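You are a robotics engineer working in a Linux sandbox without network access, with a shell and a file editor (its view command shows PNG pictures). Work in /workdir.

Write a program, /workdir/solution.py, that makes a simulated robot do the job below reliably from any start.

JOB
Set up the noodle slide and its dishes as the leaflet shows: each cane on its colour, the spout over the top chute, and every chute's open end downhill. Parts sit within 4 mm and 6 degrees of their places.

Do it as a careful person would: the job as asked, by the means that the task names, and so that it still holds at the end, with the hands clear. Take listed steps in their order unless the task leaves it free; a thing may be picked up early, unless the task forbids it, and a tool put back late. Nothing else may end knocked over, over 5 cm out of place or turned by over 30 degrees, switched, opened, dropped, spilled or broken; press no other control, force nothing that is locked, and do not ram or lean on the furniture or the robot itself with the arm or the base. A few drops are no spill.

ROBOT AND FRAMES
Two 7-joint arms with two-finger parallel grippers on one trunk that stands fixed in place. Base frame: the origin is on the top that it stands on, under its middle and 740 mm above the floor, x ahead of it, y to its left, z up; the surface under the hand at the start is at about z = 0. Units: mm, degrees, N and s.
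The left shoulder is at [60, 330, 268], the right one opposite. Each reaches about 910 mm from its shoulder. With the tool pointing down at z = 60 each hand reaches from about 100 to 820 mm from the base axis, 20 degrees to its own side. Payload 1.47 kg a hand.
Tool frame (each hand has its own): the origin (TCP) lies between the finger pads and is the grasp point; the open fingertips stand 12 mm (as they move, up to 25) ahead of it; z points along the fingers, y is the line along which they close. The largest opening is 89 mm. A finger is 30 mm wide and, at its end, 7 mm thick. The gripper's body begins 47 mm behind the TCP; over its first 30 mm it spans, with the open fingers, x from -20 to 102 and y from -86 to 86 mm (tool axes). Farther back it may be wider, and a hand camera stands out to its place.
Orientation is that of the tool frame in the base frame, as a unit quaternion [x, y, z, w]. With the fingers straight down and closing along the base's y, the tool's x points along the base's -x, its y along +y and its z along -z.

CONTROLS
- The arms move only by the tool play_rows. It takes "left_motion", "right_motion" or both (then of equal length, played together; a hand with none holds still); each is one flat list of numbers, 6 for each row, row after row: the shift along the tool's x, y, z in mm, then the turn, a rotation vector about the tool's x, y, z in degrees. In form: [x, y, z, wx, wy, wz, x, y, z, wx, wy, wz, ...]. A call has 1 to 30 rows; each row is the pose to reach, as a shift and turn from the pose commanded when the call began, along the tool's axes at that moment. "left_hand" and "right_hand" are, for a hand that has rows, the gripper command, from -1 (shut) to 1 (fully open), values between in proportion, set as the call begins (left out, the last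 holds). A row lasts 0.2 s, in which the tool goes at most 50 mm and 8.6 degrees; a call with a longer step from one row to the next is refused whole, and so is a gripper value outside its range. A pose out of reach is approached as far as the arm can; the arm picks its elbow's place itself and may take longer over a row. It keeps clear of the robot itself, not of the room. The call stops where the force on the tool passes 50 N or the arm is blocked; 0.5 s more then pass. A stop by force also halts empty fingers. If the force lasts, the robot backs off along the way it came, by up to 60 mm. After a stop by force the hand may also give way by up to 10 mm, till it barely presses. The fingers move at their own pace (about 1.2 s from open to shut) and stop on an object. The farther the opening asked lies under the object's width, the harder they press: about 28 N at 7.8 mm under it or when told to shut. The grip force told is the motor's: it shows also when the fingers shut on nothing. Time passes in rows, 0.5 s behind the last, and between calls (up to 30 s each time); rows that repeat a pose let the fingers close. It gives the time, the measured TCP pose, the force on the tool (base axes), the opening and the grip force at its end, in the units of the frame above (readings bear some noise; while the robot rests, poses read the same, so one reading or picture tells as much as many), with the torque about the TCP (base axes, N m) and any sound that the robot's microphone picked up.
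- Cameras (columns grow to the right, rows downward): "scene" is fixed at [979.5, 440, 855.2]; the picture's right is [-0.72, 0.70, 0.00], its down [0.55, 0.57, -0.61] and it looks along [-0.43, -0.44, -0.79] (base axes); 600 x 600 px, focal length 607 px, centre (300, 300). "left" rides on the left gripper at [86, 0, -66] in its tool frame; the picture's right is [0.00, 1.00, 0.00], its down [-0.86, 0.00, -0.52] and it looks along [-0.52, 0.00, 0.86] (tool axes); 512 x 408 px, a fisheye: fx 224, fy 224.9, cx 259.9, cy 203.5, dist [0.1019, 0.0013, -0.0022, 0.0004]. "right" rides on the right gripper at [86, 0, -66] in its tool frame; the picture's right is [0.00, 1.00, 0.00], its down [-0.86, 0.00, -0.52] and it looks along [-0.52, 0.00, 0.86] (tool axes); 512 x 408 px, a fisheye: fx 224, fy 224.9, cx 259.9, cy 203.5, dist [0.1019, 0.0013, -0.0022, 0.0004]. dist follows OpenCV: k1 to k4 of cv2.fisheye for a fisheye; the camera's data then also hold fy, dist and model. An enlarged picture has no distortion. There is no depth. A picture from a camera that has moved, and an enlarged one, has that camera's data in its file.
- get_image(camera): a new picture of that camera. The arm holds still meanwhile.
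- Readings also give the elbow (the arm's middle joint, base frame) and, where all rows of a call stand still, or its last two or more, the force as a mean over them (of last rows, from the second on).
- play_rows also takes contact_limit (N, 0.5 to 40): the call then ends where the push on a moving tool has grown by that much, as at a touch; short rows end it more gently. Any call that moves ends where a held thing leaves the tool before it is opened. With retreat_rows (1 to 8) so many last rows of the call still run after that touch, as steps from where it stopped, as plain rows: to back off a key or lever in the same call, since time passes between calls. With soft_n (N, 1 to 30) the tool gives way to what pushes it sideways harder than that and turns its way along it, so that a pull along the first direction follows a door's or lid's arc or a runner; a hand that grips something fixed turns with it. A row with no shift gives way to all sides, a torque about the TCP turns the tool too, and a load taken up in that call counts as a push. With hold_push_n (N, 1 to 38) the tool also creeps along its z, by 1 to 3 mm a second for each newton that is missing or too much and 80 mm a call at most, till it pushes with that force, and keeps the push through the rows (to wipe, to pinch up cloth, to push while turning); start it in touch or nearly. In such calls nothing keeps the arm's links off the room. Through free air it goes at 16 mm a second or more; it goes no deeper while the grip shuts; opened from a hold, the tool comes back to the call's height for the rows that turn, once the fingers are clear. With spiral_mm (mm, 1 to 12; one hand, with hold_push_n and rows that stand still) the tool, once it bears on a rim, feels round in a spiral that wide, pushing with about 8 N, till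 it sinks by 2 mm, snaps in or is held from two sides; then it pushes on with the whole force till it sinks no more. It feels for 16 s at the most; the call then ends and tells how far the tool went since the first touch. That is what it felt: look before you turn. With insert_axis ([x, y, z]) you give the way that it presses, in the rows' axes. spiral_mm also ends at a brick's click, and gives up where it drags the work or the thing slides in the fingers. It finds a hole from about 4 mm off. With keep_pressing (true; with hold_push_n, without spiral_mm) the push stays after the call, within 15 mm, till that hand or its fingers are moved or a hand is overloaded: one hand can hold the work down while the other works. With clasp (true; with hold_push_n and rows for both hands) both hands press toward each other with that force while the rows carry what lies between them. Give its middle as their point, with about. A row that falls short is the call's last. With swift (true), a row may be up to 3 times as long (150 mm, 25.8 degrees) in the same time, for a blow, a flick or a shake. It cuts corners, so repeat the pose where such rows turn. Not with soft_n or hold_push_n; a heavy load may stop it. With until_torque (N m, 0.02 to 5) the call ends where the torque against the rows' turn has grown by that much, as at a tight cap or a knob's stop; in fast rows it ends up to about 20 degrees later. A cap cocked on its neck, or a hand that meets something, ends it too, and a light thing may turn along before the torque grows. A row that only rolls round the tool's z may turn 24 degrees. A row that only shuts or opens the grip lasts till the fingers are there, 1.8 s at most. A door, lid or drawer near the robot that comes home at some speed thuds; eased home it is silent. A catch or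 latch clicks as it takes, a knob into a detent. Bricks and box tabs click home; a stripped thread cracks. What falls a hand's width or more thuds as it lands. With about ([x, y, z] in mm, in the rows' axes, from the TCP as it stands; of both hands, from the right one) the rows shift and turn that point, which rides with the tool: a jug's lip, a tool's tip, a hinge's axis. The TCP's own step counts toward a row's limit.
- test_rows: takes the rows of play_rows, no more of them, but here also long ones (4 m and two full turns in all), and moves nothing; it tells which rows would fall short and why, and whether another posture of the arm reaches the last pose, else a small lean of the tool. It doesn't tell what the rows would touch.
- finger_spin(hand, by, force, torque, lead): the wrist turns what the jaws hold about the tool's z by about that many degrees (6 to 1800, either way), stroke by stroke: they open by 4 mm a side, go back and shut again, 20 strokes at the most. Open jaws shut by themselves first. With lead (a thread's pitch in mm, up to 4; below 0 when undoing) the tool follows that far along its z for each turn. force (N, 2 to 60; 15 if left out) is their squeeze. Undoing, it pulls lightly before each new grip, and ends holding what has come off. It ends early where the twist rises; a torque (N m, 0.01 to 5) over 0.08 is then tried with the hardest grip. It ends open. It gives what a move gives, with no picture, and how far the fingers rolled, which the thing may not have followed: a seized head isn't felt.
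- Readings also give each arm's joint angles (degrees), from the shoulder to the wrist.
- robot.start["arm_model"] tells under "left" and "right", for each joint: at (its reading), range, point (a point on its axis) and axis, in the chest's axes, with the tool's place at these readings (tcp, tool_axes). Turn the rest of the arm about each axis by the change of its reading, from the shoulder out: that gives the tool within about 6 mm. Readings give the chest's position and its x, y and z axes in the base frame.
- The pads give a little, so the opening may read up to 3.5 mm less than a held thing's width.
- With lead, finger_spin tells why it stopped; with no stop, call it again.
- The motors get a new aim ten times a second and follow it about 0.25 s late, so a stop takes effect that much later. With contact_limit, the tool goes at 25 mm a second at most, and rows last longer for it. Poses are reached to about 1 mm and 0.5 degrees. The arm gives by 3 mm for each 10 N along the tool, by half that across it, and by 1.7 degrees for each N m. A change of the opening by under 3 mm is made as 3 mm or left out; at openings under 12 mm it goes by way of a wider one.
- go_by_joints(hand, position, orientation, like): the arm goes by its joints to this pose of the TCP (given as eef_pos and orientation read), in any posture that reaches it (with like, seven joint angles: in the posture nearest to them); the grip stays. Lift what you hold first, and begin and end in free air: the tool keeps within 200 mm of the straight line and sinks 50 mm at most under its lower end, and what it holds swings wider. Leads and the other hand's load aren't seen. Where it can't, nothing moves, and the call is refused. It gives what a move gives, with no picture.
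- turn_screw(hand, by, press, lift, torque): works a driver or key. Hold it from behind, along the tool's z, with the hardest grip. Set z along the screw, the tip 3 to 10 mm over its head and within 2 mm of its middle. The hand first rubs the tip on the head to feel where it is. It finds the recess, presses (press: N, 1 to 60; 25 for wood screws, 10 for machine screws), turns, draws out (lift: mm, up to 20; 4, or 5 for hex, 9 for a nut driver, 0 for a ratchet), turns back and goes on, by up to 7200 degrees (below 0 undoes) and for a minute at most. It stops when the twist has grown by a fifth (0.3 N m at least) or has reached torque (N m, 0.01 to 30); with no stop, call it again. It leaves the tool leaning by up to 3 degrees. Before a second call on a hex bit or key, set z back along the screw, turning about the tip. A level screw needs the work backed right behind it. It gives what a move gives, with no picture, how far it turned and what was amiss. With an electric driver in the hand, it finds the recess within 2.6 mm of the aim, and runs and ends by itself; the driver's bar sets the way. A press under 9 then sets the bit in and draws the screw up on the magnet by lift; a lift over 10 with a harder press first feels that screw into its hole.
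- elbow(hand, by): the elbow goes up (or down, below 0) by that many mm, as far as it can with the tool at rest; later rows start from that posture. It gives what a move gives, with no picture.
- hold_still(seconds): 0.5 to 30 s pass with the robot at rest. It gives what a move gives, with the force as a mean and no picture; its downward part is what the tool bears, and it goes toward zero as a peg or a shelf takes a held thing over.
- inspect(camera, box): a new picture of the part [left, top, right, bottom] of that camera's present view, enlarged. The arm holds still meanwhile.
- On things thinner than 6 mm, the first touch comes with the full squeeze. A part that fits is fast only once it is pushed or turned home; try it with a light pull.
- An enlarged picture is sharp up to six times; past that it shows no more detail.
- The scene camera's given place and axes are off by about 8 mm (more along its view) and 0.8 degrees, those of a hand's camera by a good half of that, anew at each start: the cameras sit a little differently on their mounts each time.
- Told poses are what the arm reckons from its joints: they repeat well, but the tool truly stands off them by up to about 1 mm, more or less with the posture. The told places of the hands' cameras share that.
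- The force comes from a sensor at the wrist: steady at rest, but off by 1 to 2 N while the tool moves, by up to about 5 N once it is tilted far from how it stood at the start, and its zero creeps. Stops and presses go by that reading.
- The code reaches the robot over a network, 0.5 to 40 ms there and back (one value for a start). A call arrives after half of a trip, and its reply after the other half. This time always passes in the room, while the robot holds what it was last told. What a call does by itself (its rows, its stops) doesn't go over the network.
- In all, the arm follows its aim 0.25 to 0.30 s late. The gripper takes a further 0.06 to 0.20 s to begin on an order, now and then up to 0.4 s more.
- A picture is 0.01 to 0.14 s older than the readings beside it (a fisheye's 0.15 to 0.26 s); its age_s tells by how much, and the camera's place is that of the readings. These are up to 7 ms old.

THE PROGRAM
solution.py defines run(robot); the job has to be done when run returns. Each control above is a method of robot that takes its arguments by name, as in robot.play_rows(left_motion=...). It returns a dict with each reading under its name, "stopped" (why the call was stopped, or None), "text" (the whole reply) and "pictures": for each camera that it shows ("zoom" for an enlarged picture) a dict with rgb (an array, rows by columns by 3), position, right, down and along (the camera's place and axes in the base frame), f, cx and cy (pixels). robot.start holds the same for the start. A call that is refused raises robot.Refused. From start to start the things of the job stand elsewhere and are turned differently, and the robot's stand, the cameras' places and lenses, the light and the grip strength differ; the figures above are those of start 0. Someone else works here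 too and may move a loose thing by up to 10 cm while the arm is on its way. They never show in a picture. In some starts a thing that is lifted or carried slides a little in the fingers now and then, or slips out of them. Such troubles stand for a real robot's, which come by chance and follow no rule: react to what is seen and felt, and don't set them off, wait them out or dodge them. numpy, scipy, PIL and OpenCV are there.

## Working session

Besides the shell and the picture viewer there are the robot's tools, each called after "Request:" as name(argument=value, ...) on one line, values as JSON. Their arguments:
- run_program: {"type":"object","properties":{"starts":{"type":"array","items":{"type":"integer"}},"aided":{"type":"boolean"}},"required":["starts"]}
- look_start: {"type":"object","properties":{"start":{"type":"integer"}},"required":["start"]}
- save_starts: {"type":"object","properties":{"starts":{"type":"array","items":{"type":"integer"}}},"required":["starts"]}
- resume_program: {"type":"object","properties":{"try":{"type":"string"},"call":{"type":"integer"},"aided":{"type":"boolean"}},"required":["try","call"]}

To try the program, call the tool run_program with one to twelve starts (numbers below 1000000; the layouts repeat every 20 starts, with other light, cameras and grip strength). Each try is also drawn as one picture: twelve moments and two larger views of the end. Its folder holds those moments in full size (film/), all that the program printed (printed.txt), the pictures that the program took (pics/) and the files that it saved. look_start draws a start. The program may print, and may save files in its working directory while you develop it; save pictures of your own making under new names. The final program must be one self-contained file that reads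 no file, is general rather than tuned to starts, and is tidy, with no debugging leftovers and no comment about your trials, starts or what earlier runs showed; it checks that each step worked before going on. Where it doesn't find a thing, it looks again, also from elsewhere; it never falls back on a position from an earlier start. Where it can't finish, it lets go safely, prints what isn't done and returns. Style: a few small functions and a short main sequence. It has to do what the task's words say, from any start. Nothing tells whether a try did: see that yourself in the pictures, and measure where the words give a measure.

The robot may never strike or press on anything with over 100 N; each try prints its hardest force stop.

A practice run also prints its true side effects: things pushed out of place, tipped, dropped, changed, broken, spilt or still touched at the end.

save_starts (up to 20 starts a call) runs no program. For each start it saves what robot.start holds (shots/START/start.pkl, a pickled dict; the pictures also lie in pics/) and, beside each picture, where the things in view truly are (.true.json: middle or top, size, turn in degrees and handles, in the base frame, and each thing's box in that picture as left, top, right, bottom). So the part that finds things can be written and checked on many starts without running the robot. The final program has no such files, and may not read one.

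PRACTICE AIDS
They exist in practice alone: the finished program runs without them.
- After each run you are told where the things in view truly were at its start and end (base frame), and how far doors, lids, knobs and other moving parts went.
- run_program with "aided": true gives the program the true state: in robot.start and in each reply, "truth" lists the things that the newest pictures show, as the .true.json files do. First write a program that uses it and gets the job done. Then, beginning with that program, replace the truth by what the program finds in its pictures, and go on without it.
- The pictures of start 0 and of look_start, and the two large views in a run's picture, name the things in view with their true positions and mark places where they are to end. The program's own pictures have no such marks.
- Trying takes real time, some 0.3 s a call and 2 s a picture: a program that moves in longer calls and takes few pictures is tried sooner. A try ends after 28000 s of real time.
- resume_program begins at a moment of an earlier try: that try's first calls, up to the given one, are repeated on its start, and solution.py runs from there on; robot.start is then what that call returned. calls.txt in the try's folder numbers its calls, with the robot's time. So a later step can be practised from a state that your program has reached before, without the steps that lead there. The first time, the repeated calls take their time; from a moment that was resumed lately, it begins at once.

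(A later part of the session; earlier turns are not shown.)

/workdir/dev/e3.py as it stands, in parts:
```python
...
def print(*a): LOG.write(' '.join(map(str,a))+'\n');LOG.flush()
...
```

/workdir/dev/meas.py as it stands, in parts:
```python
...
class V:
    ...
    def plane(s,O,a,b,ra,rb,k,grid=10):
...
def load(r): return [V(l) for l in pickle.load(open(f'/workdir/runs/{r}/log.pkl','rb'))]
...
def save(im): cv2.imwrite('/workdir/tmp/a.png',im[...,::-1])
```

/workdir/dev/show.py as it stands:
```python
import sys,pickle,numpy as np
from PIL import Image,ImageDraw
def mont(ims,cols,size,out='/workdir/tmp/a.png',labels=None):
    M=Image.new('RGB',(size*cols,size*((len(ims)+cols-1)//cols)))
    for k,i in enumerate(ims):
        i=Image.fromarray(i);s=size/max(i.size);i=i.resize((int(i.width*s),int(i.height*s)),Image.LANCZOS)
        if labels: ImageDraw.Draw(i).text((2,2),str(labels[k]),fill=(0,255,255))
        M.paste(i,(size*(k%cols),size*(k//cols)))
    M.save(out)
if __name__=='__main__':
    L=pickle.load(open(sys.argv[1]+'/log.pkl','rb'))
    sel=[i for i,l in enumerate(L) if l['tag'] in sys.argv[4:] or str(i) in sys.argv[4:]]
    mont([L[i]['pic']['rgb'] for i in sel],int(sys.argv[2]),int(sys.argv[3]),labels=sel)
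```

View /workdir/tmp/a.png

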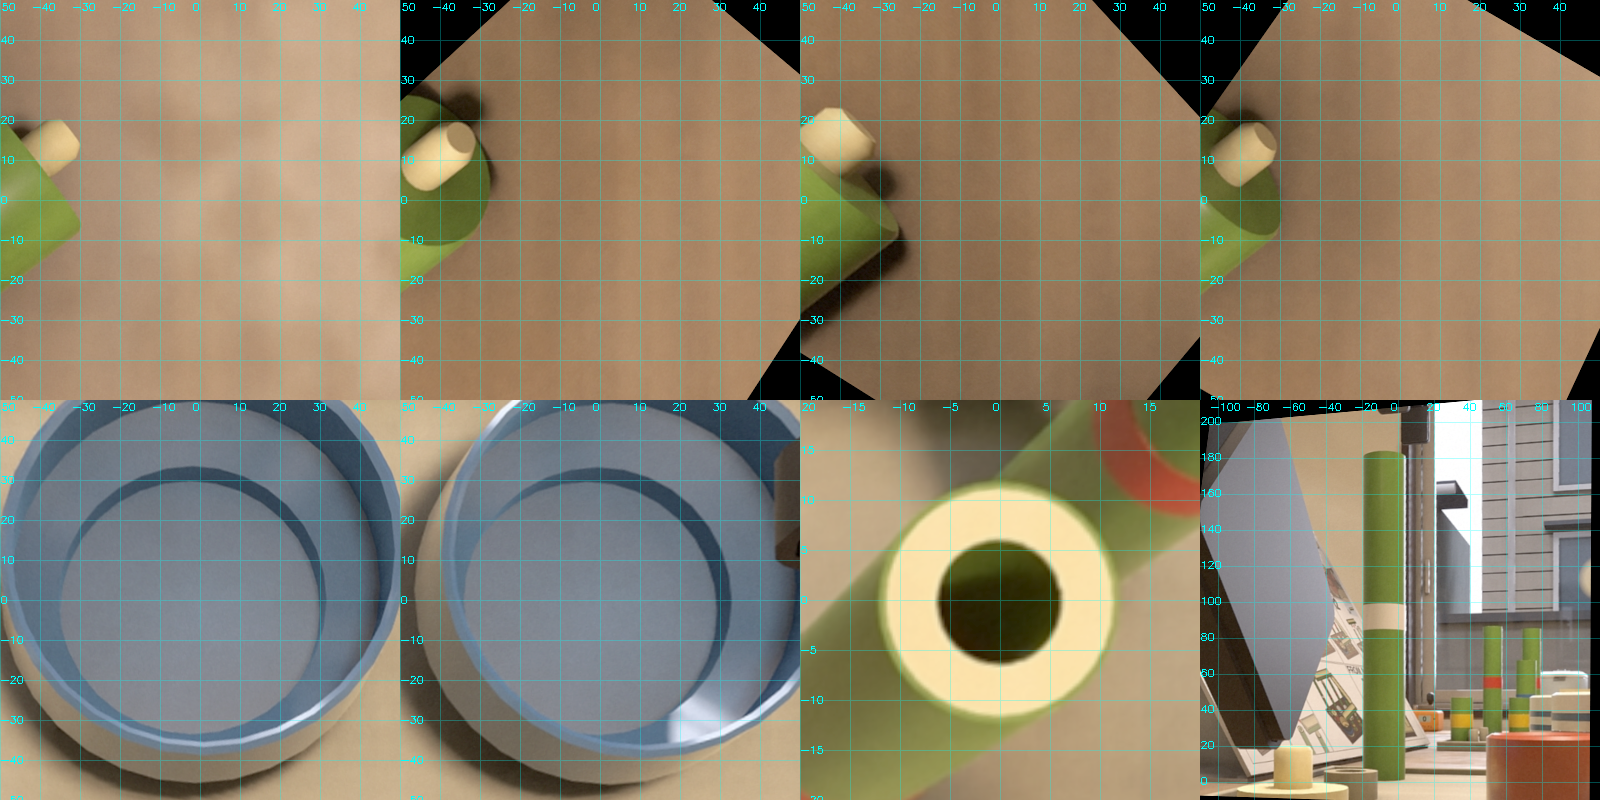

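```bash
cd /workdir
cat > dev/e4.py <<'E'
import numpy as np,pickle,time
from scipy.spatial.transform import Rotation
LOG=open('log.txt','w')
def log(*a): LOG.write(' '.join(map(str,a))+'\n');LOG.flush()
inv=np.linalg.inv
def unit(v): return np.asarray(v,float)/np.linalg.norm(v,axis=-1,keepdims=True)
def pose(p=(0,0,0),w=(0,0,0)):
    M=np.eye(4);M[:3,:3]=Rotation.from_rotvec(w,degrees=True).as_matrix();M[:3,3]=p;return M
def apply(M,P): return np.asarray(P)@M[:3,:3].T+M[:3,3]
class Arm:
    def __init__(s,robot,name):
        s.robot,s.name,s.state=robot,name,robot.start;s.side=1 if name=='left' else -1;s.shoulder=np.array([60,330.*s.side,268])
    @property
    def pose(s): return pose(s.state[s.name+'_eef_pos'],Rotation.from_quat(s.state[s.name+'_orientation']).as_rotvec(degrees=True))
    def roll(s,M):
        x,y,z=apply(inv(M),s.shoulder);return np.degrees(np.arctan2(s.side*y,x))%360
    def stretch(s,M):
        x,y,z=apply(inv(M),s.shoulder);return np.hypot(np.hypot(x,y)-76,z+247)
    def tool(s,p,z,roll):
        z=unit(z);y=unit(np.cross(z,s.shoulder-p));M=pose(p);M[:3,:3]=np.c_[np.cross(y,z),y,z];return M@pose(w=(0,0,-s.side*roll))
    def go(s,B):
        A=s.pose;a,b=s.roll(A),s.roll(B)
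        n=int(np.hypot(np.linalg.norm(B[:3,3]-A[:3,3])/40,(abs(a-b)+np.linalg.norm(B[:3,3]-A[:3,3])/6+60*np.linalg.norm(A[:3,2]-B[:3,2]))/8))+1
        path=[s.tool(A[:3,3]*(1-t)+B[:3,3]*t,A[:3,2]*(1-t)+B[:3,2]*t,a*(1-t)+b*t) for t in np.arange(1,n+1)/n]+[B]*2
        for i in range(0,len(path),30):
            rows=[inv(s.pose)@M for M in path[i:i+30]]
            s.state=s.robot.play_rows(**{s.name+'_motion':[float(v) for M in rows for v in [*M[:3,3],*Rotation.from_matrix(M[:3,:3]).as_rotvec(degrees=True)]]})
        log(s.state['t'],s.name,B[:3,3].round(),B[:3,2].round(2),round(b),round(s.stretch(B)),(s.pose-B)[:3,3].round(1),s.state[s.name+'_joint angles'],s.state['stopped'])
    def view(s,T,lean,roll,height=400):
        T=np.array(T,float);back=unit((s.shoulder-T)*[1,1,0])
        for k in np.arange(0,1,.05):
            E=T+(np.array([*lean,1])+k*back)*(height-T[2]);d=unit(T-E);M=pose(E);z=d
            for _ in range(6):
                M=s.tool(M[:3,3],z,roll);z=unit(z+d-M[:3,:3]@[-.42,0,.907]);M[:3,3]=E-M[:3,:3]@[86,0,-66]
            if s.stretch(M)<615:break
        return M
SH=[]
def shot(robot,arms,cam,P,rad,tag):
    c=robot.start['pictures'][cam];C=pose(c['position']);C[:3,:3]=np.c_[c['right'],c['down'],c['along']]
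    if cam!='scene': C=arms[cam].pose@pose([86,0,-66]);C[:3,:3]=C[:3,:3]@np.array([[0,1,0],[-.8563,0,-.5164],[-.5164,0,.8563]]).T
    v=apply(inv(C),np.array(P)+rad*unit(np.random.default_rng(0).normal(size=(200,3))))
    if cam=='scene':u=v[:,:2]/v[:,2:]
    else:t=np.arccos(unit(v)[:,2:]);u=unit(v[:,:2])*t*(1+.1*t*t)
    u=u*c['f']+[c['cx'],c['cy']];H,W=c['rgb'].shape[:2]
    box=[int(x) for x in np.clip([*u.min(0),*u.max(0)],0,[W,H,W,H])]
    r=robot.inspect(camera=cam,box=box);log('shot',tag,box,r['text'])
    st=max((a.state for a in arms.values()),key=lambda s:s['t'])
    SH.append(dict(cam=cam,pic=dict(r['pictures']['zoom']),tag=tag,box=box,st={k:v for k,v in st.items() if k not in('pictures','text')}))
def run(robot):
    t0=time.time();arms={n:Arm(robot,n) for n in('left','right')}
    B=[t for t in robot.start['truth'] if 'slide base' in t['name']][0]['centre']
    for a in arms.values():
        M=a.pose;M[2,3]=360;a.go(M);a.park=a.tool(np.array([330,a.side*520,360.]),[0,0,-1],40);a.go(a.park)
    shot(robot,arms,'scene',[560,-40,0],260,'base')
    for a in arms.values(): shot(robot,arms,'scene',[490,-50+a.side*300,30],290,'side')
    for a in arms.values():
        for T,lean,roll,rad,tag in [([400,-50+a.side*310,0],(0,.2*a.side),40,230,'side'),(B,(-.35,0),40,175,'base'),(B,(0,.4*a.side),140,175,'base'),(B,(0,0),240,175,'base'),([570,-50+a.side*300,0],(0,0),200,230,'side'),([430,-50+a.side*300,0],(.35,0),150,240,'side')]:
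            a.go(a.view(T,lean,roll,420));shot(robot,arms,a.name,T,rad,tag)
        if a.side<0 and abs(B[0]-598)<1:
            for lean,roll in[((.2,-.3),150),((.5,0),150),((0,-.6),90),((0,0),60)]:
                a.go(a.view([262,-308,20],lean,roll,400));shot(robot,arms,a.name,[262,-300,20],60,'spout')
        a.go(a.park)
    pickle.dump(SH,open('log.pkl','wb'));log(t0,time.time())
E
cp dev/e4.py solution.py
```

```text
(no output)
```

Request:
run_program(starts=[1,9,10,13], aided=true)

```text
start 1: the program ran to its end; ended at 84 s after 41 calls; force stops 0; side effects: none; picture: runs/007_start1/film.png
truly, at the start (base frame, mm): noodle slide base middle [598.0, -27.0, 18.0], turned 93.0 degrees; basin middle [650.0, -255.0, 23.0], turned 90.0 degrees; draining basket middle [670.0, -386.0, 28.0], turned 100.0 degrees; dipping cup middle [545.0, -235.0, 29.0], turned 90.0 degrees; dipping cup middle [562.0, -337.0, 29.0], turned 170.0 degrees; ginger pot middle [542.0, -415.0, 22.0], turned 52.0 degrees; pot lid middle [450.0, -395.0, 20.0], turned 90.0 degrees; yellow banded cane middle [415.0, 189.0, 31.0], turned -146.0 degrees; yellow banded cane middle [475.0, 215.0, 31.0], turned 90.0 degrees; bamboo chute middle [675.0, 275.0, 36.0], turned 90.0 degrees; blue banded cane middle [268.0, 276.0, 48.0], turned -68.0 degrees; blue banded cane middle [475.0, 295.0, 54.0], turned 90.0 degrees; bamboo chute middle [607.0, 275.0, 36.0], turned 90.0 degrees; red banded cane middle [430.0, 335.0, 76.0], turned 90.0 degrees; red banded cane middle [475.0, 375.0, 76.0], turned 90.0 degrees; bamboo chute middle [539.0, 275.0, 36.0], turned 90.0 degrees
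truly, at the end (base frame, mm): noodle slide base middle [598.0, -27.0, 18.0], turned 93.0 degrees; basin middle [650.0, -255.0, 23.0], turned 90.0 degrees; draining basket middle [670.0, -386.0, 28.0], turned 100.0 degrees; dipping cup middle [545.0, -235.0, 29.0], turned 90.0 degrees; dipping cup middle [562.0, -337.0, 29.0], turned 170.0 degrees; ginger pot middle [542.0, -415.0, 22.0], turned 52.0 degrees; pot lid middle [450.0, -395.0, 20.0], turned 90.0 degrees; yellow banded cane middle [415.0, 189.0, 31.0], turned -146.0 degrees; yellow banded cane middle [475.0, 215.0, 31.0], turned 90.0 degrees; bamboo chute middle [675.0, 275.0, 36.0], turned 90.0 degrees; blue banded cane middle [268.0, 276.0, 48.0], turned -68.0 degrees; blue banded cane middle [475.0, 295.0, 54.0], turned 90.0 degrees; bamboo chute middle [607.0, 275.0, 36.0], turned 90.0 degrees; red banded cane middle [430.0, 335.0, 76.0], turned 90.0 degrees; red banded cane middle [475.0, 375.0, 76.0], turned 90.0 degrees; bamboo chute middle [539.0, 275.0, 36.0], turned 90.0 degrees

start 9: the program ran to its end; ended at 71 s after 33 calls; force stops 0; side effects: none; picture: runs/007_start9/film.png
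truly, at the start (base frame, mm): noodle slide base middle [566.0, -59.0, 18.0], turned 92.0 degrees; basin middle [656.0, -300.0, 23.0], turned -14.0 degrees; draining basket middle [646.0, -443.0, 28.0], turned -106.0 degrees; dipping cup middle [524.0, -306.0, 29.0], turned -86.0 degrees; dipping cup middle [533.0, -371.0, 29.0], turned 85.0 degrees; ginger pot middle [552.0, -446.0, 22.0], turned -50.0 degrees; pot lid middle [431.0, -442.0, 20.0], turned 85.0 degrees; yellow banded cane middle [331.0, 236.0, 25.0], turned -138.0 degrees; yellow banded cane middle [488.0, 136.0, 31.0], turned -175.0 degrees; bamboo chute middle [670.0, 238.0, 36.0], turned 93.0 degrees; blue banded cane middle [407.0, 240.0, 54.0], turned 141.0 degrees; blue banded cane middle [479.0, 230.0, 54.0], turned 119.0 degrees; bamboo chute middle [602.0, 235.0, 36.0], turned 93.0 degrees; red banded cane middle [423.0, 287.0, 76.0], turned 93.0 degrees; red banded cane middle [466.0, 329.0, 76.0], turned 93.0 degrees; bamboo chute middle [534.0, 232.0, 36.0], turned 93.0 degrees
truly, at the end (base frame, mm): noodle slide base middle [566.0, -59.0, 18.0], turned 92.0 degrees; basin middle [656.0, -300.0, 23.0], turned -14.0 degrees; draining basket middle [646.0, -443.0, 28.0], turned -106.0 degrees; dipping cup middle [524.0, -306.0, 29.0], turned -86.0 degrees; dipping cup middle [533.0, -371.0, 29.0], turned 85.0 degrees; ginger pot middle [552.0, -446.0, 22.0], turned -50.0 degrees; pot lid middle [431.0, -442.0, 20.0], turned 85.0 degrees; yellow banded cane middle [331.0, 236.0, 25.0], turned -138.0 degrees; yellow banded cane middle [488.0, 136.0, 31.0], turned -175.0 degrees; bamboo chute middle [670.0, 238.0, 36.0], turned 93.0 degrees; blue banded cane middle [407.0, 240.0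, 54.0], turned 141.0 degrees; blue banded cane middle [479.0, 230.0, 54.0], turned 119.0 degrees; bamboo chute middle [602.0, 235.0, 36.0], turned 93.0 degrees; red banded cane middle [423.0, 287.0, 76.0], turned 93.0 degrees; red banded cane middle [466.0, 329.0, 76.0], turned 93.0 degrees; bamboo chute middle [534.0, 232.0, 36.0], turned 93.0 degrees

start 10: the program ran to its end; ended at 72 s after 33 calls; force stops 0; side effects: none; picture: runs/007_start10/film.png
truly, at the start (base frame, mm): noodle slide base middle [555.0, -34.0, 18.0], turned -177.0 degrees; basin middle [587.0, -251.0, 23.0], turned 92.0 degrees; draining basket middle [619.0, -397.0, 28.0], turned 148.0 degrees; dipping cup middle [482.0, -235.0, 29.0], turned 92.0 degrees; dipping cup middle [485.0, -315.0, 29.0], turned 92.0 degrees; ginger pot middle [469.0, -410.0, 22.0], turned 41.0 degrees; pot lid middle [321.0, -384.0, 15.0], turned -41.0 degrees; yellow banded cane middle [361.0, 229.0, 31.0], turned 22.0 degrees; yellow banded cane middle [502.0, 168.0, 31.0], turned 70.0 degrees; bamboo chute middle [625.0, 275.0, 36.0], turned 90.0 degrees; blue banded cane middle [259.0, 333.0, 48.0], turned 112.0 degrees; blue banded cane middle [439.0, 322.0, 54.0], turned -75.0 degrees; bamboo chute middle [557.0, 275.0, 36.0], turned 90.0 degrees; red banded cane middle [380.0, 335.0, 76.0], turned 90.0 degrees; red banded cane middle [425.0, 375.0, 76.0], turned 90.0 degrees; bamboo chute middle [497.0, 317.0, 35.0], turned 92.0 degrees
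truly, at the end (base frame, mm): noodle slide base middle [555.0, -34.0, 18.0], turned -177.0 degrees; basin middle [587.0, -251.0, 23.0], turned 92.0 degrees; draining basket middle [619.0, -397.0, 28.0], turned 148.0 degrees; dipping cup middle [482.0, -235.0, 29.0], turned 92.0 degrees; dipping cup middle [485.0, -315.0, 29.0], turned 92.0 degrees; ginger pot middle [469.0, -410.0, 22.0], turned 41.0 degrees; pot lid middle [321.0, -384.0, 15.0], turned -41.0 degrees; yellow banded cane middle [361.0, 229.0, 31.0], turned 22.0 degrees; yellow banded cane middle [502.0, 168.0, 31.0], turned 70.0 degrees; bamboo chute middle [625.0, 275.0, 36.0], turned 90.0 degrees; blue banded cane middle [259.0, 333.0, 48.0], turned 112.0 degrees; blue banded cane middle [439.0, 322.0, 54.0], turned -75.0 degrees; bamboo chute middle [557.0, 275.0, 36.0], turned 90.0 degrees; red banded cane middle [380.0, 335.0, 76.0], turned 90.0 degrees; red banded cane middle [425.0, 375.0, 76.0], turned 90.0 degrees; bamboo chute middle [497.0, 317.0, 35.0], turned 92.0 degrees

start 13: the program ran to its end; ended at 71 s after 33 calls; force stops 0; side effects: none; picture: runs/007_start13/film.png
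truly, at the start (base frame, mm): noodle slide base middle [508.0, -73.0, 18.0], turned -85.0 degrees; basin middle [622.0, -319.0, 23.0], turned 1.0 degrees; draining basket middle [600.0, -425.0, 28.0], turned 90.0 degrees; dipping cup middle [509.0, -277.0, 29.0], turned -136.0 degrees; dipping cup middle [495.0, -365.0, 29.0], turned 90.0 degrees; ginger pot middle [457.0, -429.0, 22.0], turned -86.0 degrees; pot lid middle [400.0, -445.0, 20.0], turned 90.0 degrees; yellow banded cane middle [291.0, 185.0, 25.0], turned 82.0 degrees; yellow banded cane middle [372.0, 364.0, 25.0], turned -18.0 degrees; bamboo chute middle [631.0, 226.0, 36.0], turned 90.0 degrees; blue banded cane middle [372.0, 131.0, 54.0], turned 91.0 degrees; blue banded cane middle [434.0, 211.0, 54.0], turned 146.0 degrees; bamboo chute middle [564.0, 266.0, 35.0], turned -80.0 degrees; red banded cane middle [386.0, 284.0, 76.0], turned 90.0 degrees; red banded cane middle [430.0, 324.0, 76.0], turned 90.0 degrees; bamboo chute middle [495.0, 225.0, 36.0], turned 90.0 degrees
truly, at the end (base frame, mm): noodle slide base middle [508.0, -73.0, 18.0], turned -85.0 degrees; basin middle [622.0, -319.0, 23.0], turned 1.0 degrees; draining basket middle [600.0, -425.0, 28.0], turned 90.0 degrees; dipping cup middle [509.0, -277.0, 29.0], turned -136.0 degrees; dipping cup middle [495.0, -365.0, 29.0], turned 90.0 degrees; ginger pot middle [457.0, -429.0, 22.0], turned -86.0 degrees; pot lid middle [400.0, -445.0, 20.0], turned 90.0 degrees; yellow banded cane middle [291.0, 185.0, 25.0], turned 82.0 degrees; yellow banded cane middle [372.0, 364.0, 25.0], turned -18.0 degrees; bamboo chute middle [631.0, 226.0, 36.0], turned 90.0 degrees; blue banded cane middle [372.0, 131.0, 54.0],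 turned 91.0 degrees; blue banded cane middle [434.0, 211.0, 54.0], turned 146.0 degrees; bamboo chute middle [564.0, 266.0, 35.0], turned -80.0 degrees; red banded cane middle [386.0, 284.0, 76.0], turned 90.0 degrees; red banded cane middle [430.0, 324.0, 76.0], turned 90.0 degrees; bamboo chute middle [495.0, 225.0, 36.0], turned 90.0 degrees
```

```bash
cd /workdir; ls runs; grep -v shot runs/007_start1/log.txt | sed 's/  */ /g'; tail -qn1 runs/0{07,08,09,10}*/log.txt
```

```text
002_start1
003_start0
004_start1
005_start1
006_start1
007_start1
007_start10
007_start13
007_start9
1.2 left [360. 154. 360.] [-0. -0. -1.] 31 435 [ 0.3 0.2 -0.1] [61.4, -27.6, -23.2, 119.0, -10.5, 86.7, -138.7] None
4.8 left [330. 520. 360.] [ 0. 0. -1.] 40 424 [-0.6 -0.2 -0.4] [26.5, -42.3, -39.8, 120.3, -25.7, 94.4, -112.2] None
6.2 right [ 400. -231. 360.] [-0. -0. -1.] 16 438 [0.6 0. 0.4] [77.2, -36.4, -42.3, 116.9, -23.6, 91.6, -139.8] None
9.6 right [ 330. -520. 360.] [ 0. 0. -1.] 40 424 [-0.9 0.1 -0.2] [38.5, -50.2, -43.7, 119.5, -32.8, 99.5, -104.2] None
12.7 left [440. 355. 320.] [-0.34 -0.43 -0.84] 40 503 [1.2 0.2 1.1] [84.1, -16.7, -90.6, 101.3, 7.3, 100.8, -148.0] None
16.7 left [522. -15. 349.] [-0.06 -0.05 -1. ] 40 603 [-0.2 0.3 1.4] [175.4, -37.5, -112.5, 64.7, -29.7, 97.0, -123.9] None
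22.2 left [571. 138. 315.] [ 0.23 -0.67 -0.71] 140 432 [ 0.1 -0.4 0.3] [94.3, -17.3, -79.0, 118.4, 30.2, 44.1, -61.2] None
28.0 left [551. -46. 324.] [ 0.39 0.16 -0.91] 240 565 [ 0.6 0.5 -0.7] [87.0, 28.8, -56.2, 82.3, 2.2, 67.1, 59.1] None
31.8 left [520. 243. 324.] [ 0.42 0.06 -0.91] 200 392 [ 0.7 -0. 1. ] [82.5, -36.4, -53.3, 124.9, -49.1, 65.0, 55.3] None
35.3 left [509. 283. 342.] [-0. -0.28 -0.96] 150 486 [-0.5 0.1 0.3] [100.3, -53.2, -66.6, 103.9, -35.4, 90.0, -1.4] None
41.1 left [330. 520. 360.] [ 0. 0. -1.] 40 424 [ 1. -0.1 0. ] [74.6, -79.4, -40.1, 114.5, -53.0, 127.4, -77.9] None
43.7 right [ 431. -464. 318.] [-0.26 0.5 -0.82] 40 523 [ 0.7 0.7 -0.8] [81.5, -46.0, -83.3, 95.1, -14.2, 106.2, -124.3] None
48.3 right [536. -34. 346.] [-0.09 0.06 -0.99] 40 595 [-0.4 -1. 2. ] [164.9, -38.8, -105.2, 68.5, -31.1, 98.3, -121.8] None
54.0 right [ 568. -190. 316.] [ 0.25 0.65 -0.72] 140 425 [ 1.5 -0. 1. ] [88.4, -28.0, -75.7, 120.9, 15.1, 43.2, -51.0] None
59.8 right [553. -5. 324.] [ 0.38 -0.19 -0.91] 240 541 [-1.5 0.2 -1. ] [77.2, 16.7, -41.8, 90.6, -12.3, 65.9, 67.7] None
63.8 right [ 523. -333. 324.] [ 0.4 -0.14 -0.91] 200 388 [ 0.1 0.3 -0.4] [65.3, -33.9, -49.3, 126.6, -45.7, 62.4, 53.2] None
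67.1 right [ 503. -374. 344.] [ 0.05 0.2 -0.98] 150 483 [ 0.1 0. -0. ] [84.6, -45.9, -66.5, 105.5, -31.9, 87.9, -3.8] None
70.1 right [ 272. -410. 315.] [ 0.23 0.39 -0.89] 150 313 [ 0.1 -0. 0.6] [37.8, -87.3, -40.9, 144.0, -26.4, 94.7, 4.6] None
72.5 right [ 372. -337. 332.] [-0.1 0.24 -0.96] 150 412 [-0.3 0. 0.7] [68.8, -55.4, -49.8, 123.0, -23.8, 95.9, -1.8] None
77.4 right [ 239. -525. 295.] [ 0.19 0.79 -0.59] 90 412 [ 0.9 -0.7 -0.5] [40.3, -100.2, -61.9, 122.2, -23.9, 110.4, -51.7] None
81.2 right [ 288. -351. 304.] [-0.21 0.36 -0.91] 60 363 [-0.3 -0.2 -0.9] [72.2, -82.3, -48.0, 132.7, -27.3, 109.4, -75.3] None
84.4 right [ 330. -520. 360.] [ 0. 0. -1.] 40 424 [ 0.4 -0.4 -0.1] [66.5, -72.9, -43.3, 115.4, -48.7, 120.1, -83.7] None
1798934527.6779807 1798934606.788071
1798934527.6779807 1798934606.788071
1798934528.6303127 1798934594.59967
1798934527.1278152 1798934593.9375396
1798934527.6253812 1798934592.8250222tail: cannot open 'runs/008*/log.txt' for reading: No such file or directory
tail: cannot open 'runs/009*/log.txt' for reading: No such file or directory
tail: cannot open 'runs/010*/log.txt' for reading: No such file or directory
```

```bash
cd /workdir; cat > tmp/t.py <<'E'
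from meas import *
B=load('007_start1')
S=[v for v in B if v.tag=='spout']
a=np.radians(36);ax=np.array([np.cos(a),np.sin(a),0]);ay=np.cross([0,0,1],ax)
ims=[v.plane([262,-305,20],ax,ay,(-50,50),(-40,60),4) for v in S]
for v in S:print(v.pose()[:3,3].round())
sd=[v for v in B if v.tag=='side']
save(np.vstack([np.hstack(ims),np.hstack([cv2.resize(v.rgb,(400,400),interpolation=cv2.INTER_AREA) for v in [sd[0]]+sd[2:5]]),np.hstack([cv2.resize(v.rgb,(400,400),interpolation=cv2.INTER_AREA) for v in [sd[1]]+sd[5:8]])]))
E
./py tmp/t.py
```

```text
[ 336. -425.  399.]
[ 452. -312.  400.]
[ 264. -539.  397.]
[ 265. -308.  398.]
```

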